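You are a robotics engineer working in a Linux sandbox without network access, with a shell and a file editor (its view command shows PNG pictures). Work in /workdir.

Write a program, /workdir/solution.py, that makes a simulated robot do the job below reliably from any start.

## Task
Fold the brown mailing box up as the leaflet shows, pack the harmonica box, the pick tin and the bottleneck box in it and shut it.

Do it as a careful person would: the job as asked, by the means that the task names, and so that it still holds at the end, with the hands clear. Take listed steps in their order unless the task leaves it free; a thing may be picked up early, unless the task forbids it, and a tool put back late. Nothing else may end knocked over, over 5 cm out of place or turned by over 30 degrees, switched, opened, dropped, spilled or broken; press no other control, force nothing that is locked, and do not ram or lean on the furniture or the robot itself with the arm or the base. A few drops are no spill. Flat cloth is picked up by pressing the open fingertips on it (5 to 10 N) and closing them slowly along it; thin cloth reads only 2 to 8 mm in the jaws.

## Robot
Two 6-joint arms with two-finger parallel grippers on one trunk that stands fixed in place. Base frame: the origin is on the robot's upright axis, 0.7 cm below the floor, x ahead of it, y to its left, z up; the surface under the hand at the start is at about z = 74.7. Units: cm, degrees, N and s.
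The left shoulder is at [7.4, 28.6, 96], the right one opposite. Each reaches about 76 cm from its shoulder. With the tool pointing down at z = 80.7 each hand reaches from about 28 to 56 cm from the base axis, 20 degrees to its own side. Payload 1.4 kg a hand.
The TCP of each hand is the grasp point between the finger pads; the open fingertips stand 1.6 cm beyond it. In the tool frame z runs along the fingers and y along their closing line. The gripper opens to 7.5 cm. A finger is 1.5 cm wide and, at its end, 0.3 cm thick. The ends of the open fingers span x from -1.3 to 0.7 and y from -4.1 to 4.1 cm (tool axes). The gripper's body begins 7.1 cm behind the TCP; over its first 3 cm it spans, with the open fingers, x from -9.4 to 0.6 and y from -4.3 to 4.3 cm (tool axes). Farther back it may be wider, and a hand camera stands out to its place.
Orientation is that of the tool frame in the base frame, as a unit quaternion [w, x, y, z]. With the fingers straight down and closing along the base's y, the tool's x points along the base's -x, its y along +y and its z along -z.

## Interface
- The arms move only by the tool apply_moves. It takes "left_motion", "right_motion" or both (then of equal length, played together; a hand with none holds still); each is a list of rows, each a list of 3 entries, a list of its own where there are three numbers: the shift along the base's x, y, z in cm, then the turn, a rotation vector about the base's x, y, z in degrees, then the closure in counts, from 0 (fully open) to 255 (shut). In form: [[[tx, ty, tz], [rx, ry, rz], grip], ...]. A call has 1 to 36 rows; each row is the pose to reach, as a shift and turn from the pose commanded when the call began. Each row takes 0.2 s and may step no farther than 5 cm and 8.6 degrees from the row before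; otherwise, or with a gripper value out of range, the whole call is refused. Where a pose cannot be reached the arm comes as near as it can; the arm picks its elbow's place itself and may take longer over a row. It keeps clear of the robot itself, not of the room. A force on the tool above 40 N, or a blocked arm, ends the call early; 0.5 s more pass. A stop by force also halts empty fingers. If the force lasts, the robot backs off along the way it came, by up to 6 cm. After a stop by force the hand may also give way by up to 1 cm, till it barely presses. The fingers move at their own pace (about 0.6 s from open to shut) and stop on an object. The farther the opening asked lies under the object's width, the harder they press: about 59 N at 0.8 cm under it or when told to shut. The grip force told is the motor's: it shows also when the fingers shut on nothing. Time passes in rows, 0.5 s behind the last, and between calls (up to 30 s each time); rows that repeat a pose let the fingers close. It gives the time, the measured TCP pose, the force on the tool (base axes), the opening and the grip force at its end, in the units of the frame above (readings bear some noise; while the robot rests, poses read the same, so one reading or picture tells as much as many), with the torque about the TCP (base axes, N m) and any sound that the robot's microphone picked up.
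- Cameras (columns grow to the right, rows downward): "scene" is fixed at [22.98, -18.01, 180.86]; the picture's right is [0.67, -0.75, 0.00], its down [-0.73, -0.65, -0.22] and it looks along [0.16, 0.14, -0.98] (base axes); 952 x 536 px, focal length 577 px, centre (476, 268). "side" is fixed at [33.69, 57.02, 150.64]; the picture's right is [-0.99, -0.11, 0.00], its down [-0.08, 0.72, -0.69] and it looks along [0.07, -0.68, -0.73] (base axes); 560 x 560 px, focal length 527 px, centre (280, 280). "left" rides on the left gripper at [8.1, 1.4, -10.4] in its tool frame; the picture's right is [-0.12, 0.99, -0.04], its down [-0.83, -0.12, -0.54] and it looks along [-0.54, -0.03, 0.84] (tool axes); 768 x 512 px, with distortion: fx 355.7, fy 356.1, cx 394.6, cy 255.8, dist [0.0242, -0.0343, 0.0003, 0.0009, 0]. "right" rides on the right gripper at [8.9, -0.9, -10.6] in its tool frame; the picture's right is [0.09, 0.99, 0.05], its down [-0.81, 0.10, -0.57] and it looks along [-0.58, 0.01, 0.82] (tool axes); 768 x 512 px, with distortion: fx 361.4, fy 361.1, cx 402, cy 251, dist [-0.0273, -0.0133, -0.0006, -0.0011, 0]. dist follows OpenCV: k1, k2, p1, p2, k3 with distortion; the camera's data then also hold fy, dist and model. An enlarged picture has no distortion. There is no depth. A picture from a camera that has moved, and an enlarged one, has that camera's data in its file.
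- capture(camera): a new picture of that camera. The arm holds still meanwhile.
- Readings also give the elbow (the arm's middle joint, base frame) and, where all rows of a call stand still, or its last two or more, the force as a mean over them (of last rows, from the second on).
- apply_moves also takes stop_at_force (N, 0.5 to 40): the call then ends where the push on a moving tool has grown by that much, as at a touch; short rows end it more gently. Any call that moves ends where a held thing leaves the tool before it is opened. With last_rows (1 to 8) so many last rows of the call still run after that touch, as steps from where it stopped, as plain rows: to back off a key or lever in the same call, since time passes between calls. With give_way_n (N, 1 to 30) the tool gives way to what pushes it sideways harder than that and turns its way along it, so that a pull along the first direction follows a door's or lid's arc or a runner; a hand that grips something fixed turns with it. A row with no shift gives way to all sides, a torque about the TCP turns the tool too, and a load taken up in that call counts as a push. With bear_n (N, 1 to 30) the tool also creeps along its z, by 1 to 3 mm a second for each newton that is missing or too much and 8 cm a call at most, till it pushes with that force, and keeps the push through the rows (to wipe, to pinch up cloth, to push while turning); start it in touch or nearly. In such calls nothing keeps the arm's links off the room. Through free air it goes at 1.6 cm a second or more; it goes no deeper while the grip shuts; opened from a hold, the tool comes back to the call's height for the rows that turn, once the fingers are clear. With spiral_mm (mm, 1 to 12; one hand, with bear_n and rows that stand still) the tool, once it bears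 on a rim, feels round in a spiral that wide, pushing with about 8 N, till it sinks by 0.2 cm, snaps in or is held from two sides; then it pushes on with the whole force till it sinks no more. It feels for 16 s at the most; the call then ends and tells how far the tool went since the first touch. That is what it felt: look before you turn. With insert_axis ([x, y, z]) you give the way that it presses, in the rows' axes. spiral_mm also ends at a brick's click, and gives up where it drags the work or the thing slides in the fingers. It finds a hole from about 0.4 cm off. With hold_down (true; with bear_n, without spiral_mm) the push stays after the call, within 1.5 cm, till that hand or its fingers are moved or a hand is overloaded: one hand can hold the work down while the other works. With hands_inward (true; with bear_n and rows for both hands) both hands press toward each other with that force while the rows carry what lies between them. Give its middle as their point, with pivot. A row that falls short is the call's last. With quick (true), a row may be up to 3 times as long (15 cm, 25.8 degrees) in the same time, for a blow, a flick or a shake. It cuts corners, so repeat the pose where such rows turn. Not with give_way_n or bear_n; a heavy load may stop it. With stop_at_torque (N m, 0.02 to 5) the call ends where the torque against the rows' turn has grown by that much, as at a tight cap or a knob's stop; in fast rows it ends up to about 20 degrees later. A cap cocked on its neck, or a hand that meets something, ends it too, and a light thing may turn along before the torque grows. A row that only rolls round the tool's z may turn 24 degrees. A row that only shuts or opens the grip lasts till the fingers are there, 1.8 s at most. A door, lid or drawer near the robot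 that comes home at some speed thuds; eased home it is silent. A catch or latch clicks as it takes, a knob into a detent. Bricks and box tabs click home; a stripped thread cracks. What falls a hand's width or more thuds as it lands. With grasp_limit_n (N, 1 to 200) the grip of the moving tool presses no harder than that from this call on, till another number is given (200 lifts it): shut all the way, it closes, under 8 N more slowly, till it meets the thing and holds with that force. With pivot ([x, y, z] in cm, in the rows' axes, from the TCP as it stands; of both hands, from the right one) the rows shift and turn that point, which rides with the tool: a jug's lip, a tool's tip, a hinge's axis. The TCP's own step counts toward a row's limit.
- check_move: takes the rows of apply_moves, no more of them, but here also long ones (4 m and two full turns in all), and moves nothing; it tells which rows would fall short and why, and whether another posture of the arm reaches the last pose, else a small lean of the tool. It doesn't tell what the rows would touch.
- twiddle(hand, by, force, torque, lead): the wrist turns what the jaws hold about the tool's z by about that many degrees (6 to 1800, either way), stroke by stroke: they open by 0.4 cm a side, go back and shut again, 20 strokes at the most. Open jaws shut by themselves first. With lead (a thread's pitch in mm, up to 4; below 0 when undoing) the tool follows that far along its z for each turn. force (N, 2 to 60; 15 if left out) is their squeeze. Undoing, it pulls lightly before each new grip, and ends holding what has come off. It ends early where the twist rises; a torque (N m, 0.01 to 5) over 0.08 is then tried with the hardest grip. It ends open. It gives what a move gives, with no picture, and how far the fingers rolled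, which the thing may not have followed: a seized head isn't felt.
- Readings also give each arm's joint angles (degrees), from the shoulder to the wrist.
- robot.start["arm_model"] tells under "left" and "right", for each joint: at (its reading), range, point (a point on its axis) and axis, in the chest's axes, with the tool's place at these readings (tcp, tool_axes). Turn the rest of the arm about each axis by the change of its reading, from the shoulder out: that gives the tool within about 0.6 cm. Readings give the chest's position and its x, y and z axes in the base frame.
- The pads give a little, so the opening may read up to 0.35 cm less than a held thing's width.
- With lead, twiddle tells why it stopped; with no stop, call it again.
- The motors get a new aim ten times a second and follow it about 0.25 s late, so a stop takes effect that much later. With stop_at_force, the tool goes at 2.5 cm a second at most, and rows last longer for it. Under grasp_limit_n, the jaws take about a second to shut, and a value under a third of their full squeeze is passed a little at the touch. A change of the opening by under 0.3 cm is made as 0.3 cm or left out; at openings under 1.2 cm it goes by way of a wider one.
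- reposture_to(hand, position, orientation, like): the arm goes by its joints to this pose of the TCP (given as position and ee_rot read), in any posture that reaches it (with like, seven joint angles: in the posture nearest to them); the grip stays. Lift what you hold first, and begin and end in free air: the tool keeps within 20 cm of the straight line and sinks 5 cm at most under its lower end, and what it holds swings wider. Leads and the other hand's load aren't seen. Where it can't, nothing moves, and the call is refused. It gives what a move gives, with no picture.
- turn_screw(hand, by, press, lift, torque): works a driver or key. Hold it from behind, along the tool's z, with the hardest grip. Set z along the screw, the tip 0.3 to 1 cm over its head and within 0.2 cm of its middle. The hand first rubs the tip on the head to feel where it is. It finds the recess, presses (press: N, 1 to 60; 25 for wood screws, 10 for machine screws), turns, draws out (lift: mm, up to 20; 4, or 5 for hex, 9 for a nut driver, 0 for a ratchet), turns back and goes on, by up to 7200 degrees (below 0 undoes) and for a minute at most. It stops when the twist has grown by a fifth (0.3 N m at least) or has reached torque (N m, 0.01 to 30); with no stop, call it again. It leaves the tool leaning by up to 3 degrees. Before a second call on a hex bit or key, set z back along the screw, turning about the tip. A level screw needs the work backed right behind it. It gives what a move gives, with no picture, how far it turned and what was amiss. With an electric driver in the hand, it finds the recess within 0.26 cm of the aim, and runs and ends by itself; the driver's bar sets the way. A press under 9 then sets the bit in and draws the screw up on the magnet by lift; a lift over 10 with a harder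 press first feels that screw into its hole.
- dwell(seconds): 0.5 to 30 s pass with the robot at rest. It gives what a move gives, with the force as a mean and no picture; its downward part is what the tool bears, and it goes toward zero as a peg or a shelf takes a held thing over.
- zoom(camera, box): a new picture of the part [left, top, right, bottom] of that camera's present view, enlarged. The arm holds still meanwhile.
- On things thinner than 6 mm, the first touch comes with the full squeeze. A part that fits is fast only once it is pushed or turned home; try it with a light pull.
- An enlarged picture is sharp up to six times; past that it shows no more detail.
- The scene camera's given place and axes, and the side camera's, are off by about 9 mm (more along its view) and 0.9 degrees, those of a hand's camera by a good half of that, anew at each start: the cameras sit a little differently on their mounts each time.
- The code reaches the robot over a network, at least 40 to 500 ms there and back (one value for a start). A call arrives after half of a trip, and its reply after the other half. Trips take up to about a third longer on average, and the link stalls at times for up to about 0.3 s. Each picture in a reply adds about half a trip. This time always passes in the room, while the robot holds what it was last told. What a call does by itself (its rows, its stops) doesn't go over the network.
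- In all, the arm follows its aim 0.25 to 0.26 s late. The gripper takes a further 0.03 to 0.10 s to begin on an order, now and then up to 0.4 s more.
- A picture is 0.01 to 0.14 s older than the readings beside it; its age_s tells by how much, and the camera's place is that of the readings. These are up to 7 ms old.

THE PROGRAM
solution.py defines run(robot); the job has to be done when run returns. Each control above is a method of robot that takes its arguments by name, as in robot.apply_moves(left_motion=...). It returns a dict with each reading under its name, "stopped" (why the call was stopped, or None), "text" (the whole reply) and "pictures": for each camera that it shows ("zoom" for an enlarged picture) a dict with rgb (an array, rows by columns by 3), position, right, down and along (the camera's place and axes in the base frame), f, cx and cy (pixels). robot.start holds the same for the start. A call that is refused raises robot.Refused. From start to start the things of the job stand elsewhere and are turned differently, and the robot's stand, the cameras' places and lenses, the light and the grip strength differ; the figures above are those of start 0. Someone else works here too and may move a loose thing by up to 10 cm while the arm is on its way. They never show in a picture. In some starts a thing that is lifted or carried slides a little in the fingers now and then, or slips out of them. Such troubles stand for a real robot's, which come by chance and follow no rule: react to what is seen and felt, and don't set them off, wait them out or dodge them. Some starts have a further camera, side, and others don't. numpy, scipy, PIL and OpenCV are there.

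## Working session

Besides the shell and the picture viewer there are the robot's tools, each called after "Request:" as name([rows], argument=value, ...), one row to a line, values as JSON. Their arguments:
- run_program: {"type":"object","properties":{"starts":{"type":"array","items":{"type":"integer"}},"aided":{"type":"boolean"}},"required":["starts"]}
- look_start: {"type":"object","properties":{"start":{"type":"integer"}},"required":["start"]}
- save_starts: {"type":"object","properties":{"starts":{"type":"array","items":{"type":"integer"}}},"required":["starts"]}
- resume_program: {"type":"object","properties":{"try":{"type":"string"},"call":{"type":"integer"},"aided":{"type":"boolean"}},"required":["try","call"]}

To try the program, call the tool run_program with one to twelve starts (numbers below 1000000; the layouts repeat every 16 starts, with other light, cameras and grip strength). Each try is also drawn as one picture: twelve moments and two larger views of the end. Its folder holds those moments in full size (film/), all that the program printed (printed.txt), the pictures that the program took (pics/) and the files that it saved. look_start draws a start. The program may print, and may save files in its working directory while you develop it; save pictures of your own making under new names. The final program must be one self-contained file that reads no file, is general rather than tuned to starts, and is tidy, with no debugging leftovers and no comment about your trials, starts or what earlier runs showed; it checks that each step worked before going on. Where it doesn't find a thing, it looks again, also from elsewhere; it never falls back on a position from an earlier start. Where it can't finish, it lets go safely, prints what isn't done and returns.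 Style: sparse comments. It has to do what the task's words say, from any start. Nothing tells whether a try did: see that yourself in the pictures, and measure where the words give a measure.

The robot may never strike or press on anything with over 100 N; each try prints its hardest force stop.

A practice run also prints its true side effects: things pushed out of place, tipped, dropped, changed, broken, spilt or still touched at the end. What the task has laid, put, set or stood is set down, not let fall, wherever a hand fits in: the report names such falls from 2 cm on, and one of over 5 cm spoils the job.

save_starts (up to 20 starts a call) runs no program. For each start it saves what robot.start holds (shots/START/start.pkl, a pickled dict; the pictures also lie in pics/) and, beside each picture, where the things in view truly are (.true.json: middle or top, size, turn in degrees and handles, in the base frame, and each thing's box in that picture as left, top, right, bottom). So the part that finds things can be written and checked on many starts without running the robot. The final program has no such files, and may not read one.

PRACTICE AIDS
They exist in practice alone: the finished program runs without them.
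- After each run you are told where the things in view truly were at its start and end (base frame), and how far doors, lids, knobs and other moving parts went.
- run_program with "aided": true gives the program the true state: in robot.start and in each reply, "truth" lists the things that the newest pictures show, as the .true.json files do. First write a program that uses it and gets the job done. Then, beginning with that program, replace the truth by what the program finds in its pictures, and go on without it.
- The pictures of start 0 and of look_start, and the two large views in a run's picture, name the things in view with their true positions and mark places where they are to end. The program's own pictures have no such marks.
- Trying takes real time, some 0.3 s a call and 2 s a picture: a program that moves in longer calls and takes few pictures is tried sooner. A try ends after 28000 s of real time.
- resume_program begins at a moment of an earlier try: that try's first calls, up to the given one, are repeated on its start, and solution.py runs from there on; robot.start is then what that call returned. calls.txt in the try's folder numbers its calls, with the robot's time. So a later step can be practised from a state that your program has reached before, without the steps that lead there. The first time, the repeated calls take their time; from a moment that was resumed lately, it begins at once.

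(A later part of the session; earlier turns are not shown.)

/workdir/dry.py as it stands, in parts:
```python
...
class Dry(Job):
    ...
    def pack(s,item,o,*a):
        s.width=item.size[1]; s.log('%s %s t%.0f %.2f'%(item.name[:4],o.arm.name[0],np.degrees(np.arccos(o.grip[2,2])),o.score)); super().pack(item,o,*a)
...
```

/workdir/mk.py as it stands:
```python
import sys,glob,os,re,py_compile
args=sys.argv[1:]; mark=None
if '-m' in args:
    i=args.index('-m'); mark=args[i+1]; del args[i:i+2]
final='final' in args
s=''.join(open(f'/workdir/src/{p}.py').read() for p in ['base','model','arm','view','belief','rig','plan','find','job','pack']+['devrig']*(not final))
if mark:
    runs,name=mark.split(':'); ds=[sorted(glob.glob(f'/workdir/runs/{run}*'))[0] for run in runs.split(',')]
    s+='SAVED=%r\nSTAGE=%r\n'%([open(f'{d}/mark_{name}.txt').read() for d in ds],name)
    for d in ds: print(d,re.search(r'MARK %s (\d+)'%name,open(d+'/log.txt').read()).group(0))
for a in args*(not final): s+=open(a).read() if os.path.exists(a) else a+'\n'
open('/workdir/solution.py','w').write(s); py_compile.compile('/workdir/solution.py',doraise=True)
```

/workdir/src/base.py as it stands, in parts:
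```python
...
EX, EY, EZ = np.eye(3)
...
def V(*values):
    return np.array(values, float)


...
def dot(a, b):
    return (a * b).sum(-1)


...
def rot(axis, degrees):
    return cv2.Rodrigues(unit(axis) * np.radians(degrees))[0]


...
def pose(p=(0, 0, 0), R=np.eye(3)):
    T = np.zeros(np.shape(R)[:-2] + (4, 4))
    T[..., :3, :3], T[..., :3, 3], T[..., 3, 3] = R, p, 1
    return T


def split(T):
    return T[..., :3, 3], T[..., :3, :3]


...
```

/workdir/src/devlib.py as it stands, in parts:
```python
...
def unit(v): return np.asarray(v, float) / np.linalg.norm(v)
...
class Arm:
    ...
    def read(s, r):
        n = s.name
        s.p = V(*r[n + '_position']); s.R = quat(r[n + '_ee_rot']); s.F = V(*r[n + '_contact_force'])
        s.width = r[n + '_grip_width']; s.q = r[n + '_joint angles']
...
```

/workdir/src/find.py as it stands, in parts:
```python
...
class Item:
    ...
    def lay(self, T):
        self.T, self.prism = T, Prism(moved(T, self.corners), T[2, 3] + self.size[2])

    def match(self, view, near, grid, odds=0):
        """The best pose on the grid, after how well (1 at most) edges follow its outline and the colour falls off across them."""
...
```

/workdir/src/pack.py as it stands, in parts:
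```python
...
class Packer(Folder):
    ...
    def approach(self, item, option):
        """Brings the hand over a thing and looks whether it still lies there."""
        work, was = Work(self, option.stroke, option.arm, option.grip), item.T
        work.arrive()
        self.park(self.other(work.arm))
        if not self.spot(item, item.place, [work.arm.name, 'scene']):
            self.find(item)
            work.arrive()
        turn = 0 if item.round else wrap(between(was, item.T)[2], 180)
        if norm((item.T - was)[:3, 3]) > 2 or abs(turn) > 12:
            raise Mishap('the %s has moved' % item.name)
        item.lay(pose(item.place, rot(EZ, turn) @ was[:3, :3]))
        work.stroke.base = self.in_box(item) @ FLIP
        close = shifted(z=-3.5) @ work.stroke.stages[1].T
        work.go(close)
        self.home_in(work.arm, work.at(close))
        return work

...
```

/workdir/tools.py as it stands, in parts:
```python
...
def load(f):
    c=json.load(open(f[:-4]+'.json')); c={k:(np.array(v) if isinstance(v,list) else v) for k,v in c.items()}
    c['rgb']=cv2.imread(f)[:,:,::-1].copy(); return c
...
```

View /workdir/tmp/v.png

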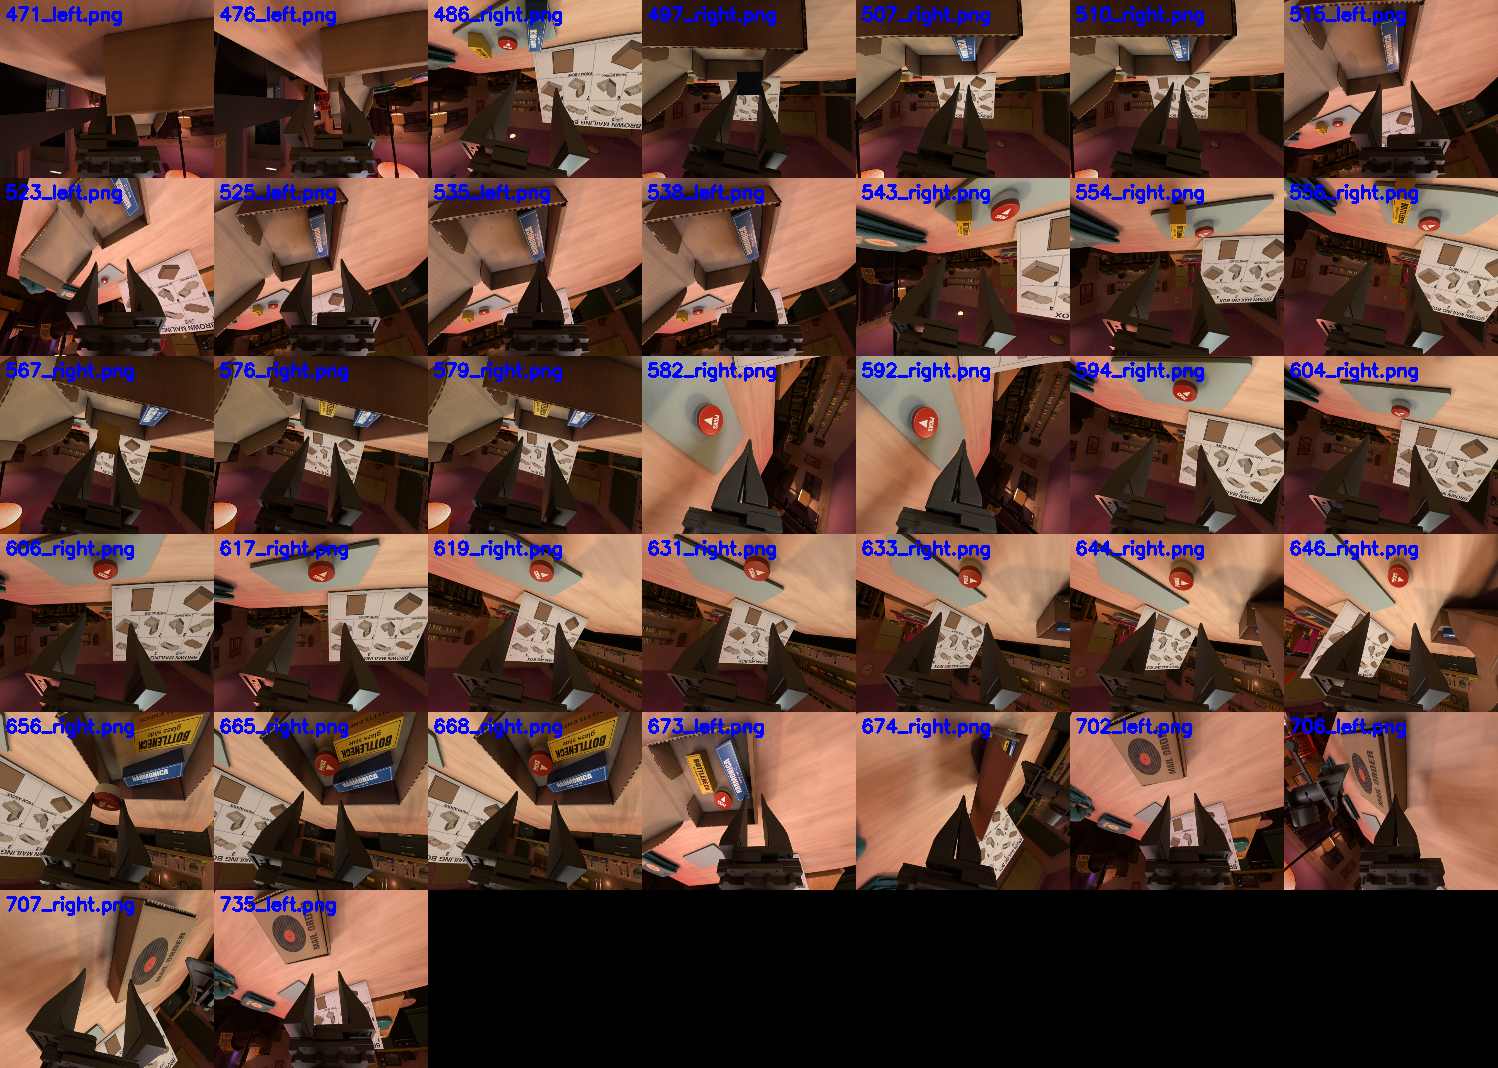

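```bash
cd /workdir && cat > t32.py <<'E'
import glob,re,pickle,sys
import numpy as np
np.set_printoptions(precision=1,suppress=True,sign='+',floatmode='fixed')
rows=[]
for d in sorted(sum((glob.glob('/workdir/runs/%s_*'%r) for r in sys.argv[1:]),[])):
    last={}; gauge=np.zeros(3)
    for l in open(d+'/log.txt'):
        m=re.match(r'\s*\[(\d+)\] spot (\w+) (\S+) \[(.*?)\] err \[(.*?)\]',l)
        if not m: continue
        n,name,cams=int(m[1]),m[2],m[3]; p,e=(np.array(m[i].split(),float) for i in (4,5))
        if cams in('ri+sc','le+sc') and name in last and np.linalg.norm(p-last[name][0])<2:
            try: s=pickle.load(open(d+'/i%04d.pkl'%n,'rb'))
            except Exception as x: continue
            cam=s['views'][0]['view']['p']; t=s['truth'][s['item']]; h=t['foot_top_z'][1]-t['foot_top_z'][0]
            sight=p+[0,0,2]-cam; sight/=np.linalg.norm(sight)
            a=np.r_[sight[:2],0]/np.linalg.norm(sight[:2]); B=np.array([a,np.cross([0,0,1],a),[0,0,1]])
            new=e+sight*((last[name][0]-p)@sight)
            b=s['truth']['base']; gz=s['x'][2]-((b['centre'][2]+sum(b['foot_top_z']))/3-0.15)
            rows.append((-np.linalg.norm(sight[:2])/sight[2],d[-9:],name,B@(last[name][0]-p+e),B@e,B@new,h,gz,'TILT' in l))
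        last[name]=p,e
rows.sort(key=lambda r:r[0])
for r in rows[-26:]: print('%.1f'%r[0],r[1],r[2],'prior',r[3],'now',r[4],'new',r[5],'h %.2f gz %+.2f'%r[6:8],'T'*r[8])
np.set_printoptions(precision=2)
for lo,hi in ((0,.5),(.5,.9),(.9,1.4),(1.4,9)):
    s=[r for r in rows if lo<=r[0]<hi and not r[8]]
    if s: print(lo,hi,len(s),*['\n   %s mean %s sd %s'%(k,np.mean([r[i] for r in s],0),np.std([r[i] for r in s],0)) for k,i in (('prior',3),('now',4),('new',5))])
E
./py t32.py 105 108 111
```

```text
1.4 _start172 pick prior [+0.5 +0.5 +0.1] now [+0.3 +0.4 +0.1] new [+0.4 +0.4 -0.0] h 2.10 gz +0.16 
1.4 _start181 harm prior [+0.1 -1.2 +0.0] now [-0.6 -1.1 +0.0] new [-0.1 -1.1 -0.3] h 2.30 gz -0.03 
1.4 start4813 pick prior [+0.6 +0.6 +0.2] now [+0.6 +0.7 +0.2] new [+0.6 +0.7 +0.2] h 3.40 gz +0.06 T
1.4 _start215 pick prior [-0.3 -0.9 +0.3] now [-0.3 -0.9 +0.3] new [-0.3 -0.9 +0.3] h 2.20 gz +0.32 
1.4 _start213 harm prior [+0.3 -1.4 +0.2] now [+0.2 -1.3 +0.2] new [+0.2 -1.3 +0.2] h 2.30 gz +0.18 
1.4 _start173 pick prior [+0.4 +0.4 +1.6] now [-0.1 +0.3 +1.6] new [+0.2 +0.3 +1.3] h 4.70 gz +0.23 T
1.4 _start215 harm prior [-0.6 -0.7 +0.3] now [-0.6 -0.7 +0.3] new [-0.6 -0.7 +0.3] h 2.60 gz +0.31 
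1.5 _start169 harm prior [-0.2 -0.2 +0.1] now [-1.5 -0.2 +0.1] new [-0.6 -0.2 -0.5] h 2.50 gz +0.09 
1.5 _start172 bott prior [+0.6 +0.2 +0.1] now [+0.5 +0.0 +0.1] new [+0.6 +0.0 +0.1] h 3.20 gz +0.17 
1.5 _start169 bott prior [-0.3 -0.4 +0.1] now [-1.0 -0.5 +0.1] new [-0.5 -0.5 -0.2] h 2.80 gz +0.10 
1.5 start4813 harm prior [+0.3 +0.5 +0.2] now [-0.9 +0.5 +0.2] new [-0.0 +0.5 -0.4] h 2.70 gz +0.07 
1.6 tart52013 harm prior [+0.2 +0.7 +0.4] now [-0.5 +0.8 +0.4] new [-0.0 +0.8 +0.1] h 2.70 gz +0.27 
1.6 _start173 pick prior [+0.3 +1.2 +0.3] now [-0.8 +0.6 +0.3] new [-0.0 +0.6 -0.2] h 2.10 gz +0.23 
1.6 _start173 harm prior [-0.0 +0.9 +0.3] now [-1.1 +0.7 +0.3] new [-0.3 +0.7 -0.2] h 2.70 gz +0.24 
1.7 _start173 pick prior [-0.0 +1.2 +0.3] now [-1.3 +0.6 +0.3] new [-0.3 +0.6 -0.2] h 2.10 gz +0.23 
1.7 tart52013 pick prior [+0.4 +1.0 +0.4] now [-0.8 +0.4 +0.4] new [+0.1 +0.4 -0.1] h 2.10 gz +0.27 
1.8 _start172 harm prior [+0.5 +0.7 +0.1] now [+0.5 +0.6 +0.1] new [+0.5 +0.6 +0.1] h 2.30 gz +0.16 
1.8 start4813 harm prior [+0.1 +0.8 +0.2] now [-1.2 +0.6 +0.2] new [-0.2 +0.6 -0.4] h 2.70 gz +0.07 
1.8 start4813 pick prior [+0.2 +0.9 +0.1] now [-0.4 +0.8 +0.1] new [+0.1 +0.8 -0.2] h 2.10 gz +0.06 
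1.8 _start218 bott prior [-0.3 +1.0 +0.1] now [-1.3 +0.7 +0.1] new [-0.5 +0.7 -0.3] h 2.80 gz +0.13 
1.9 _start173 bott prior [+0.0 +0.9 +0.3] now [-1.1 +0.7 +0.3] new [-0.2 +0.7 -0.1] h 3.10 gz +0.23 
1.9 tart52013 pick prior [-0.0 +1.1 +0.4] now [-1.2 +0.7 +0.4] new [-0.3 +0.7 -0.1] h 2.10 gz +0.27 
2.0 start4813 pick prior [-0.0 +1.4 +0.1] now [-1.3 +0.7 +0.1] new [-0.3 +0.7 -0.4] h 2.10 gz +0.06 
2.0 tart52013 bott prior [-0.2 +1.0 +0.3] now [-1.5 +0.9 +0.3] new [-0.4 +0.9 -0.2] h 3.10 gz +0.26 
2.1 start4813 bott prior [-0.1 +0.9 +0.2] now [-1.1 +0.6 +0.1] new [-0.3 +0.6 -0.3] h 3.10 gz +0.06 
2.3 tart52013 harm prior [-0.0 +0.9 +0.3] now [-0.8 +0.8 +0.4] new [-0.1 +0.8 +0.1] h 2.70 gz +0.27 
0.5 0.9 41 
   prior mean [-0.36 +0.16 +0.11] sd [+0.69 +0.67 +0.19] 
   now mean [-0.45 +0.14 +0.11] sd [+0.67 +0.65 +0.19] 
   new mean [-0.42 +0.14 +0.07] sd [+0.67 +0.65 +0.19]
0.9 1.4 47 
   prior mean [-0.03 +0.24 +0.10] sd [+0.62 +0.55 +0.17] 
   now mean [-0.31 +0.25 +0.11] sd [+0.72 +0.54 +0.17] 
   new mean [-0.15 +0.25 -0.03] sd [+0.63 +0.54 +0.27]
1.4 9 23 
   prior mean [+0.04 +0.46 +0.22] sd [+0.28 +0.81 +0.11] 
   now mean [-0.79 +0.26 +0.22] sd [+0.56 +0.67 +0.12] 
   new mean [-0.17 +0.26 -0.13] sd [+0.31 +0.67 +0.22]
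```

```bash
cd /workdir && python3 - <<'E'
p='/workdir/src/pack.py'; s=open(p).read()
old="""        item.lay(pose(item.place, rot(EZ, turn) @ was[:3, :3]))
"""
new="""        # The hand's view tells in which direction the thing lies, but hardly how far off.
        sight = unit(item.place + item.size[2] * EZ - (work.arm.pose @ V(*work.arm.camera, 1))[:3])
        item.lay(pose(item.place + sight * dot(sight, was[:3, 3] - item.place), rot(EZ, turn) @ was[:3, :3]))
"""
if new not in s:
    assert s.count(old)==1
    open(p,'w').write(s.replace(old,new))
E
diff -r src old/src_109; python3 mk.py "NOSIDE=2" "UNTIL='pack_all'" && (./py dry.py 13 6 & ./py dry.py 12 3; wait)
```

```text
diff -r src/pack.py old/src_109/pack.py
94,96c94
<         # The hand's view tells in which direction the thing lies, but hardly how far off.
<         sight = unit(item.place + item.size[2] * EZ - (work.arm.pose @ V(*work.arm.camera, 1))[:3])
<         item.lay(pose(item.place + sight * dot(sight, was[:3, 3] - item.place), rot(EZ, turn) @ was[:3, :3]))
---
>         item.lay(pose(item.place, rot(EZ, turn) @ was[:3, :3]))
== 12: cameras scene side; at 48,6,9; break_crease S+->40,-3,-1; fold_ear BE-->40,-6,-1; break_crease W-->40,-6,-11H; overbend W-->42,-6,-1H; fold_wings->40,-6,-1H; harm r t50 0.24; pick r t46 0.28; bott r t51 0.30; t=635 cpu=25
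== 13: cameras scene side; at 41,11,160; break_crease S-->39,5,180; fold_ear BE-->37,5,180; break_crease W+->45,2,180H; overbend W+->41,5,180H; DRAG bott 0.67 a-12; bott r t40 0.84; DRAG harm 0.84 a-24; harm r t50 0.16; HOOK pick 0.48 a-56; pick r t46 0.28; t=688 cpu=67
== 3: cameras scene side; at 27,21,-179; overbend S-->31,9,-189; break_crease S+->33,15,-199; fold_ear BE+->41,30,-209; roll_front->33,9,-189; break_crease FL->33,15,-189H; LOW break_crease FL 0.18; overbend W-->35,21,-189H; REGRIP; carry 33,-6,11->33,-6,11; change_hold->33,-6,11; LOW break_crease W+ 0.16; overbend W+->33,-6,1H; harm r t16 1.00; pick r t40 0.58; bott l t20 1.00; t=749 cpu=54
== 6: cameras scene side; at 42,11,147; fold_ear FE-->40,5,167; break_crease W+->40,11,187H; fold_wings->40,5,177H; pick r t40 0.81; bott r t30 1.00; HOOK harm 1.00 a-50; harm r t51 0.20; t=635 cpu=35
```

Request:
run_program(starts=[52013,4813,237,253,236,230], aided=true)

```text
start 52013: the program ran to its end; ended at 1243 s after 630 calls; force stops 0; side effects: none; picture: runs/112_start52013/film.png
truly, at the start (base frame, cm): brown mailing box middle [41.3, 11.0, 74.8], turned 160.0 degrees; harmonica box middle [72.6, -12.1, 76.9], turned 165.0 degrees; brown mailing box inside top [41.2, 10.9, 75.0], turned 160.0 degrees; pick tin middle [74.0, -19.8, 76.6], turned -129.0 degrees; bottleneck box middle [74.0, -28.2, 77.1], turned -24.0 degrees; brown mailing box right side middle [30.8, 14.9, 74.8], turned to -0.0 degrees (shut 90.0, open 0.0); brown mailing box right back ear middle [26.7, 4.0, 74.8], turned to 0.0 degrees (shut 90.0, open 0.0); brown mailing box back wall middle [37.2, 0.0, 74.8], turned to -0.0 degrees (shut 90.0, open 0.0); brown mailing box right front ear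 middle [34.9, 25.9, 74.8], turned to -0.0 degrees (shut 90.0, open 0.0); brown mailing box front wall middle [45.4, 22.0, 74.8], turned to -0.0 degrees (shut 90.0, open 0.0); brown mailing box right lid wing middle [23.6, -7.3, 74.8], turned to 0.0 degrees (shut 90.0, open 0.0); brown mailing box wall top middle [46.4, 24.7, 74.8], turned to -0.0 degrees (shut 90.0, open 0.0); brown mailing box left side middle [51.8, 7.1, 74.8], turned to -0.0 degrees (shut 90.0, open 0.0); teal band t-shirt middle [44.1, -51.4, 77.9], its own corners (two of the hem, then the upper outer ends) [[36.3, -52.2, 74.8], [43.4, -51.0, 74.8], [49.5, -60.9, 74.8], [38.3, -44.0, 74.8]], the middle of its top edge [52.6, -53.2, 75.2], 20% lying open; brown mailing box lid middle [33.3, -10.5, 74.8], turned to -0.0 degrees (shut 90.0, open 0.0); brown mailing box left back ear middle [47.7, -3.8, 74.8], turned to 0.0 degrees (shut 90.0, open 0.0)
truly, at the end (base frame, cm): brown mailing box middle [41.5, -8.6, 74.8], turned 160.0 degrees; harmonica box middle [39.9, -12.9, 76.3], turned 160.0 degrees; brown mailing box inside top [41.4, -8.7, 75.0], turned 160.0 degrees; pick tin middle [45.8, -7.7, 76.0], turned -62.0 degrees; bottleneck box middle [39.7, -5.1, 76.5], turned -20.0 degrees; brown mailing box lid flap middle [31.9, -34.5, 89.7], turned to 55.3 degrees (shut 90.0, open 0.0); brown mailing box right lid wing middle [27.1, -24.2, 84.5], turned to 91.8 degrees (shut 90.0, open 0.0); teal band t-shirt middle [44.1, -51.4, 77.9], its own corners (two of the hem, then the upper outer ends) [[36.3, -52.2, 74.8], [43.4, -51.0, 74.8], [49.5, -60.9, 74.8], [38.3, -44.0, 74.8]], the middle of its top edge [52.6, -53.2, 75.2], 20% lying open; brown mailing box lid middle [34.4, -27.8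, 82.7], turned to -1.1 degrees (shut 90.0, open 0.0); brown mailing box left lid wing middle [42.1, -29.7, 84.5], turned to 97.4 degrees (shut 90.0, open 0.0)
truly, parts that move: brown mailing box right side turns from 90 (shut) to 0 (open) degrees: -0 at the start, -0 to 139.7 on the way, 88.7 at the end; brown mailing box right back ear turns from 90 (shut) to 0 (open) degrees: 0 at the start, -10.6 to 150.5 on the way, 88.5 at the end; brown mailing box back wall turns from 90 (shut) to 0 (open) degrees: -0 at the start, -2.6 to 87.4 on the way, 35.4 at the end; brown mailing box right front ear turns from 90 (shut) to 0 (open) degrees: -0 at the start, -10.7 to 131.3 on the way, 89.6 at the end; brown mailing box front wall turns from 90 (shut) to 0 (open) degrees: -0 at the start, -0 to 93.6 on the way, 89.5 at the end; brown mailing box right lid wing turns from 90 (shut) to 0 (open) degrees: 0 at the start, 0 to 154.3 on the way, 91.8 at the end; brown mailing box wall top turns from 90 (shut) to 0 (open) degrees: -0 at the start, -0 to 97.3 on the way, 79.6 at the end; brown mailing box left side turns from 90 (shut) to 0 (open) degrees: -0 at the start, -0 to 140.6 on the way, 88.6 at the end

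start 4813: the program ran to its end; ended at 1196 s after 593 calls; force stops 1, the hardest at 40 N; side effects: none; picture: runs/112_start4813/film.png
truly, at the start (base frame, cm): brown mailing box middle [41.3, 11.0, 74.8], turned 160.0 degrees; harmonica box middle [72.6, -12.1, 76.9], turned 165.0 degrees; brown mailing box inside top [41.2, 10.8, 75.0], turned 160.0 degrees; pick tin middle [74.0, -19.9, 76.6], turned -129.0 degrees; bottleneck box middle [74.0, -28.2, 77.1], turned -24.0 degrees; brown mailing box right side middle [30.8, 14.9, 74.8], turned to -0.0 degrees (shut 90.0, open 0.0); brown mailing box lid flap middle [29.6, -20.6, 74.8], turned to 0.0 degrees (shut 90.0, open 0.0); brown mailing box lid middle [33.3, -10.5, 74.8], turned to -0.0 degrees (shut 90.0, open 0.0); brown mailing box right back ear middle [26.7, 4.0, 74.8], turned to 0.0 degrees (shut 90.0, open 0.0); brown mailing box left lid wing middle [42.8, -14.4, 74.8], turned to 0.0 degrees (shut 90.0, open 0.0); brown mailing box back wall middle [37.2, 0.0, 74.8], turned to -0.0 degrees (shut 90.0, open 0.0); brown mailing box right lid wing middle [23.6, -7.3, 74.8], turned to 0.0 degrees (shut 90.0, open 0.0); brown mailing box right front ear middle [34.9, 25.9, 74.8], turned to -0.0 degrees (shut 90.0, open 0.0); brown mailing box front wall middle [45.4, 22.0, 74.8], turned to -0.0 degrees (shut 90.0, open 0.0); brown mailing box left back ear middle [47.7, -3.9, 74.8], turned to 0.0 degrees (shut 90.0, open 0.0); brown mailing box left side middle [51.8, 7.1, 74.8], turned to -0.0 degrees (shut 90.0, open 0.0)
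truly, at the end (base frame, cm): brown mailing box middle [40.9, 8.6, 74.8], turned 178.0 degrees; harmonica box middle [40.8, 13.0, 76.3], turned 178.0 degrees; brown mailing box inside top [40.8, 8.5, 75.0], turned 178.0 degrees; pick tin middle [45.2, 6.3, 76.0], turned -133.0 degrees; bottleneck box middle [36.7, 5.7, 76.5], turned -1.0 degrees; teal band t-shirt middle [44.1, -51.4, 77.9], its own corners (two of the hem, then the upper outer ends) [[36.2, -52.2, 74.8], [43.4, -51.0, 74.8], [49.5, -61.0, 74.8], [38.2, -44.0, 74.8]], the middle of its top edge [52.6, -53.2, 75.2], 20% lying open; brown mailing box lid flap middle [39.8, -19.2, 89.4], turned to 54.5 degrees (shut 90.0, open 0.0)
truly, parts that move: brown mailing box right side turns from 90 (shut) to 0 (open) degrees: -0 at the start, -0 to 141.2 on the way, 88.7 at the end; brown mailing box lid flap turns from 90 (shut) to 0 (open) degrees: 0 at the start, 0 to 106.1 on the way, 54.5 at the end; brown mailing box lid turns from 90 (shut) to 0 (open) degrees: -0 at the start, -1 to 10.5 on the way, -1 at the end; brown mailing box right back ear turns from 90 (shut) to 0 (open) degrees: 0 at the start, -13.8 to 151.2 on the way, 88.9 at the end; brown mailing box left lid wing turns from 90 (shut) to 0 (open) degrees: 0 at the start, 0 to 159.6 on the way, 95.3 at the end; brown mailing box back wall turns from 90 (shut) to 0 (open) degrees: -0 at the start, -2.5 to 88 on the way, 34.4 at the end; brown mailing box right lid wing turns from 90 (shut) to 0 (open) degrees: 0 at the start, 0 to 152 on the way, 90.6 at the end; brown mailing box right front ear turns from 90 (shut) to 0 (open) degrees: -0 at the start, -13.8 to 130.8 on the way, 89.6 at the end

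start 237: the program ran to its end; ended at 1308 s after 572 calls; force stops 0; side effects: none; picture: runs/112_start237/film.png
truly, at the start (base frame, cm): brown mailing box middle [41.3, 11.0, 74.8], turned 160.0 degrees; harmonica box middle [72.6, -12.1, 76.9], turned 165.0 degrees; brown mailing box inside top [41.2, 10.8, 75.0], turned 160.0 degrees; pick tin middle [74.0, -19.9, 76.6], turned -129.0 degrees; bottleneck box middle [74.0, -28.2, 77.1], turned -24.0 degrees; brown mailing box right side middle [30.8, 14.9, 74.8], turned to -0.0 degrees (shut 90.0, open 0.0); brown mailing box right back ear middle [26.7, 4.0, 74.8], turned to 0.0 degrees (shut 90.0, open 0.0); teal band t-shirt middle [44.1, -51.4, 77.9], its own corners (two of the hem, then the upper outer ends) [[36.2, -52.2, 74.8], [43.4, -51.0, 74.8], [49.5, -61.0, 74.8], [38.2, -44.0, 74.8]], the middle of its top edge [52.6, -53.2, 75.2], 20% lying open; brown mailing box back wall middle [37.2, 0.0, 74.8], turned to -0.0 degrees (shut 90.0, open 0.0); brown mailing box right front ear middle [34.9, 25.9, 74.8], turned to -0.0 degrees (shut 90.0, open 0.0); brown mailing box front wall middle [45.4, 22.0, 74.8], turned to -0.0 degrees (shut 90.0, open 0.0); brown mailing box right lid wing middle [23.6, -7.3, 74.8], turned to 0.0 degrees (shut 90.0, open 0.0); brown mailing box left side middle [51.8, 7.1, 74.8], turned to -0.0 degrees (shut 90.0, open 0.0); brown mailing box lid middle [33.3, -10.5, 74.8], turned to -0.0 degrees (shut 90.0, open 0.0); brown mailing box left back ear middle [47.7, -3.9, 74.8], turned to 0.0 degrees (shut 90.0, open 0.0); brown mailing box wall top middle [46.4, 24.7, 74.8], turned to -0.0 degrees (shut 90.0, open 0.0)
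truly, at the end (base frame, cm): brown mailing box middle [41.2, 3.8, 74.8], turned 173.0 degrees; harmonica box middle [40.9, -0.5, 76.3], turned 173.0 degrees; brown mailing box inside top [41.2, 3.6, 75.0], turned 173.0 degrees; pick tin middle [37.7, 6.8, 76.0], turned -140.0 degrees; bottleneck box middle [44.7, 5.9, 76.5], turned -7.0 degrees; teal band t-shirt middle [44.1, -51.4, 77.9], its own corners (two of the hem, then the upper outer ends) [[36.2, -52.2, 74.8], [43.4, -51.0, 74.8], [49.5, -61.0, 74.8], [38.2, -44.0, 74.8]], the middle of its top edge [52.6, -53.2, 75.2], 20% lying open; brown mailing box lid flap middle [37.8, -23.4, 89.9], turned to 55.8 degrees (shut 90.0, open 0.0)
truly, parts that move: brown mailing box right side turns from 90 (shut) to 0 (open) degrees: -0 at the start, -0 to 141.4 on the way, 88.8 at the end; brown mailing box right back ear turns from 90 (shut) to 0 (open) degrees: 0 at the start, -14.1 to 150.1 on the way, 88.3 at the end; brown mailing box back wall turns from 90 (shut) to 0 (open) degrees: -0 at the start, -2.4 to 88.3 on the way, 35.9 at the end; brown mailing box right front ear turns from 90 (shut) to 0 (open) degrees: -0 at the start, -14.1 to 130.4 on the way, 89.6 at the end; brown mailing box front wall turns from 90 (shut) to 0 (open) degrees: -0 at the start, -0 to 93.4 on the way, 89.5 at the end; brown mailing box right lid wing turns from 90 (shut) to 0 (open) degrees: 0 at the start, 0 to 152.3 on the way, 90.8 at the end; brown mailing box left side turns from 90 (shut) to 0 (open) degrees: -0 at the start, -0 to 141.1 on the way, 88.7 at the end; brown mailing box lid turns from 90 (shut) to 0 (open) degrees: -0 at the start, -1.1 to 10.3 on the way, -0.8 at the end

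start 253: the program ran to its end; ended at 1202 s after 552 calls; force stops 0; side effects: none; picture: runs/112_start253/film.png
truly, at the start (base frame, cm): brown mailing box middle [41.3, 11.0, 74.8], turned 160.0 degrees; harmonica box middle [72.6, -12.1, 76.9], turned 165.0 degrees; brown mailing box inside top [41.2, 10.8, 75.0], turned 160.0 degrees; pick tin middle [74.0, -19.9, 76.6], turned -129.0 degrees; bottleneck box middle [74.0, -28.2, 77.1], turned -24.0 degrees; brown mailing box right side middle [30.8, 14.9, 74.8], turned to -0.0 degrees (shut 90.0, open 0.0); brown mailing box right back ear middle [26.7, 4.0, 74.8], turned to 0.0 degrees (shut 90.0, open 0.0); brown mailing box back wall middle [37.2, 0.0, 74.8], turned to -0.0 degrees (shut 90.0, open 0.0); brown mailing box right front ear middle [34.9, 25.9, 74.8], turned to -0.0 degrees (shut 90.0, open 0.0); brown mailing box front wall middle [45.4, 22.0, 74.8], turned to -0.0 degrees (shut 90.0, open 0.0); brown mailing box lid flap middle [29.6, -20.6, 74.8], turned to 0.0 degrees (shut 90.0, open 0.0); brown mailing box lid middle [33.3, -10.5, 74.8], turned to -0.0 degrees (shut 90.0, open 0.0); brown mailing box wall top middle [46.4, 24.7, 74.8], turned to -0.0 degrees (shut 90.0, open 0.0); brown mailing box right lid wing middle [23.6, -7.3, 74.8], turned to 0.0 degrees (shut 90.0, open 0.0); brown mailing box left side middle [51.8, 7.1, 74.8], turned to -0.0 degrees (shut 90.0, open 0.0); brown mailing box inner wall middle [47.4, 27.4, 74.8], turned to -0.0 degrees (shut 90.0, open 0.0)
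truly, at the end (base frame, cm): brown mailing box middle [35.9, -6.7, 74.8], turned 169.0 degrees; harmonica box middle [34.9, -11.0, 76.3], turned 170.0 degrees; brown mailing box inside top [35.9, -6.8, 75.0], turned 169.0 degrees; pick tin middle [40.0, -4.9, 76.0], turned 7.0 degrees; bottleneck box middle [33.1, -3.6, 76.5], turned -11.0 degrees; brown mailing box lid flap middle [30.5, -33.8, 89.6], turned to 55.2 degrees (shut 90.0, open 0.0); brown mailing box right lid wing middle [24.1, -24.4, 84.5], turned to 91.8 degrees (shut 90.0, open 0.0); teal band t-shirt middle [44.1, -51.4, 77.9], its own corners (two of the hem, then the upper outer ends) [[36.2, -52.2, 74.8], [43.4, -51.0, 74.8], [49.5, -61.0, 74.8], [38.2, -44.0, 74.8]], the middle of its top edge [52.6, -53.2, 75.2], 20% lying open; brown mailing box lid middle [31.9, -26.8, 82.6], turned to -1.2 degrees (shut 90.0, open 0.0); brown mailing box left lid wing middle [39.9, -27.6, 84.5], turned to 94.7 degrees (shut 90.0, open 0.0)
truly, parts that move: brown mailing box right side turns from 90 (shut) to 0 (open) degrees: -0 at the start, -0 to 141.9 on the way, 88.7 at the end; brown mailing box right back ear turns from 90 (shut) to 0 (open) degrees: 0 at the start, -15.8 to 150.8 on the way, 88.7 at the end; brown mailing box back wall turns from 90 (shut) to 0 (open) degrees: -0 at the start, -2.6 to 87.8 on the way, 35.2 at the end; brown mailing box right front ear turns from 90 (shut) to 0 (open) degrees: -0 at the start, -15.9 to 131 on the way, 89.6 at the end; brown mailing box front wall turns from 90 (shut) to 0 (open) degrees: -0 at the start, -0 to 93.4 on the way, 89.5 at the end; brown mailing box lid flap turns from 90 (shut) to 0 (open) degrees: 0 at the start, 0 to 106.8 on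 the way, 55.2 at the end; brown mailing box lid turns from 90 (shut) to 0 (open) degrees: -0 at the start, -1.2 to 10.7 on the way, -1.2 at the end; brown mailing box wall top turns from 90 (shut) to 0 (open) degrees: -0 at the start, -0 to 97.9 on the way, 80.5 at the end

start 236: the program ran to its end; ended at 1115 s after 534 calls; force stops 0; side effects: none; picture: runs/112_start236/film.png
truly, at the start (base frame, cm): brown mailing box middle [48.3, 5.5, 73.2], turned 9.0 degrees; harmonica box middle [74.6, -37.8, 75.2], turned 9.0 degrees; brown mailing box inside top [48.3, 5.7, 73.3], turned 9.0 degrees; pick tin middle [71.1, -30.6, 75.1], turned 124.0 degrees; bottleneck box middle [70.8, -21.1, 75.6], turned 47.0 degrees; brown mailing box left side middle [37.2, 3.7, 73.2], turned to 0.0 degrees (shut 90.0, open 0.0); brown mailing box left back ear middle [35.3, 15.2, 73.2], turned to 0.0 degrees (shut 90.0, open 0.0); brown mailing box left front ear middle [39.1, -7.9, 73.2], turned to -0.0 degrees (shut 90.0, open 0.0); brown mailing box back wall middle [46.4, 17.1, 73.2], turned to -0.0 degrees (shut 90.0, open 0.0); brown mailing box left lid wing middle [34.5, 26.8, 73.2], turned to 0.0 degrees (shut 90.0, open 0.0); brown mailing box front wall middle [50.2, -6.1, 73.2], turned to -0.0 degrees (shut 90.0, open 0.0); brown mailing box inner wall middle [51.1, -11.7, 73.2], turned to -0.0 degrees (shut 90.0, open 0.0); brown mailing box wall top middle [50.6, -8.9, 73.2], turned to -0.0 degrees (shut 90.0, open 0.0); brown mailing box lid middle [44.6, 28.1, 73.2], turned to 0.0 degrees (shut 90.0, open 0.0); brown mailing box right side middle [59.3, 7.3, 73.2], turned to 0.0 degrees (shut 90.0, open 0.0); brown mailing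 box right back ear middle [57.4, 18.9, 73.2], turned to 0.0 degrees (shut 90.0, open 0.0)
truly, at the end (base frame, cm): brown mailing box middle [42.1, -5.6, 73.2], turned 1.0 degrees; harmonica box middle [42.2, -10.0, 74.5], turned 1.0 degrees; brown mailing box inside top [42.1, -5.4, 73.3], turned 1.0 degrees; pick tin middle [37.9, -3.3, 74.4], turned 126.0 degrees; bottleneck box middle [45.6, -2.9, 74.9], turned 91.0 degrees; teal band t-shirt middle [38.6, -56.1, 76.2], its own corners (two of the hem, then the upper outer ends) [[30.7, -55.9, 73.2], [38.0, -55.7, 73.2], [42.7, -66.4, 73.1], [33.8, -48.0, 73.1]], the middle of its top edge [46.8, -59.1, 73.5], 20% lying open; brown mailing box lid flap middle [41.7, 22.6, 87.3], turned to 55.1 degrees (shut 90.0, open 0.0)
truly, parts that move: brown mailing box left side turns from 90 (shut) to 0 (open) degrees: 0 at the start, 0 to 139.1 on the way, 88.6 at the end; brown mailing box left back ear turns from 90 (shut) to 0 (open) degrees: 0 at the start, -9.4 to 150.7 on the way, 88.7 at the end; brown mailing box left front ear turns from 90 (shut) to 0 (open) degrees: -0 at the start, -9.4 to 131.2 on the way, 89.9 at the end; brown mailing box back wall turns from 90 (shut) to 0 (open) degrees: -0 at the start, -2.3 to 88.3 on the way, 33.4 at the end; brown mailing box left lid wing turns from 90 (shut) to 0 (open) degrees: 0 at the start, 0 to 154.1 on the way, 91.9 at the end; brown mailing box front wall turns from 90 (shut) to 0 (open) degrees: -0 at the start, -0 to 93.5 on the way, 89.5 at the end; brown mailing box inner wall turns from 90 (shut) to 0 (open) degrees: -0 at the start, -0 to 108.1 on the way, 98.8 at the end; brown mailing box wall top turns from 90 (shut) to 0 (open) degrees: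 -0 at the start, -0 to 97.3 on the way, 80.2 at the end

start 230: the program ran to its end; ended at 1205 s after 561 calls; force stops 0; side effects: none; picture: runs/112_start230/film.png
truly, at the start (base frame, cm): brown mailing box middle [41.5, 11.0, 75.0], turned 147.0 degrees; harmonica box middle [71.6, -26.1, 77.0], turned -93.0 degrees; brown mailing box inside top [41.4, 10.8, 75.1], turned 147.0 degrees; pick tin middle [65.6, -30.9, 76.9], turned -159.0 degrees; bottleneck box middle [57.6, -28.3, 77.2], turned -118.0 degrees; brown mailing box right back ear middle [25.8, 7.4, 75.0], turned to 0.0 degrees (shut 90.0, open 0.0); brown mailing box back wall middle [35.1, 1.2, 75.0], turned to -0.0 degrees (shut 90.0, open 0.0); brown mailing box lid flap middle [23.0, -17.1, 75.0], turned to 0.0 degrees (shut 90.0, open 0.0); brown mailing box right lid wing middle [20.2, -2.8, 75.0], turned to 0.0 degrees (shut 90.0, open 0.0); brown mailing box left lid wing middle [37.2, -14.1, 75.0], turned to 0.0 degrees (shut 90.0, open 0.0); brown mailing box right side middle [32.2, 17.2, 75.0], turned to 0.0 degrees (shut 90.0, open 0.0); brown mailing box lid middle [28.9, -8.2, 75.0], turned to -0.0 degrees (shut 90.0, open 0.0); brown mailing box left back ear middle [44.5, -4.9, 75.0], turned to 0.0 degrees (shut 90.0, open 0.0); teal band t-shirt middle [32.2, -49.1, 78.0], its own corners (two of the hem, then the upper outer ends) [[24.3, -48.6, 75.0], [31.6, -48.7, 75.0], [36.0, -59.5, 74.9], [27.7, -40.8, 74.9]], the middle of its top edge [40.3, -52.3, 75.3], 20% lying open; brown mailing box left side middle [50.9, 4.8, 75.0], turned to -0.0 degrees (shut 90.0, open 0.0); brown mailing box right front ear middle [38.6, 27.0, 75.0], turned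 to -0.0 degrees (shut 90.0, open 0.0)
truly, at the end (base frame, cm): brown mailing box middle [40.0, 2.6, 75.0], turned 175.0 degrees; harmonica box middle [39.3, -2.0, 76.3], turned 175.0 degrees; brown mailing box inside top [39.9, 2.4, 75.1], turned 175.0 degrees; pick tin middle [36.0, 5.2, 76.3], turned 167.0 degrees; bottleneck box middle [43.1, 5.3, 76.6], turned -35.0 degrees; teal band t-shirt middle [32.2, -49.1, 78.0], its own corners (two of the hem, then the upper outer ends) [[24.3, -48.6, 75.0], [31.6, -48.7, 75.0], [36.0, -59.5, 74.9], [27.7, -40.8, 74.9]], the middle of its top edge [40.3, -52.3, 75.3], 20% lying open; brown mailing box lid flap middle [37.3, -25.5, 89.1], turned to 55.0 degrees (shut 90.0, open 0.0); brown mailing box right lid wing middle [29.9, -16.5, 84.3], turned to 90.4 degrees (shut 90.0, open 0.0)
truly, parts that move: brown mailing box right back ear turns from 90 (shut) to 0 (open) degrees: 0 at the start, -18.6 to 150.6 on the way, 88.6 at the end; brown mailing box back wall turns from 90 (shut) to 0 (open) degrees: -0 at the start, -2.5 to 87.8 on the way, 33.5 at the end; brown mailing box lid flap turns from 90 (shut) to 0 (open) degrees: 0 at the start, 0 to 106.5 on the way, 55 at the end; brown mailing box right lid wing turns from 90 (shut) to 0 (open) degrees: 0 at the start, 0 to 151.6 on the way, 90.4 at the end; brown mailing box left lid wing turns from 90 (shut) to 0 (open) degrees: 0 at the start, 0 to 160 on the way, 95.5 at the end; brown mailing box right side turns from 90 (shut) to 0 (open) degrees: 0 at the start, 0 to 142.8 on the way, 88.6 at the end; brown mailing box lid turns from 90 (shut) to 0 (open) degrees: -0 at the start, -1.4 to 10.2 on the way, -1.4 at the end; brown mailing box left back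 ear turns from 90 (shut) to 0 (open) degrees: 0 at the start, -23.8 to 151.8 on the way, 89.2 at the end
```

```bash
cd /workdir && python3 mk.py final && python3 lint.py; wc solution.py; diff solution.py old/final_109.py
```

```text
longest [134, 136, 136, 137, 137, 137, 138, 138] 0
["        print('Not done: %s (%s).' % (', '.join(name for name, _ in todo), trouble))"]
['# Blank frame: origin under the middle of the floor, x across, y toward the lid, z up.', "# A hand's place is always that of the middle between its fingertips.", '# A cut is darker than the face beside it, unless it looks up; then either of its borders may show.', "# The hand's view tells in which direction the thing lies, but hardly how far off."]
  2262  13754 112024 solution.py
2029,2031c2029
<         # The hand's view tells in which direction the thing lies, but hardly how far off.
<         sight = unit(item.place + item.size[2] * EZ - (work.arm.pose @ V(*work.arm.camera, 1))[:3])
<         item.lay(pose(item.place + sight * dot(sight, was[:3, 3] - item.place), rot(EZ, turn) @ was[:3, :3]))
---
>         item.lay(pose(item.place, rot(EZ, turn) @ was[:3, :3]))
```

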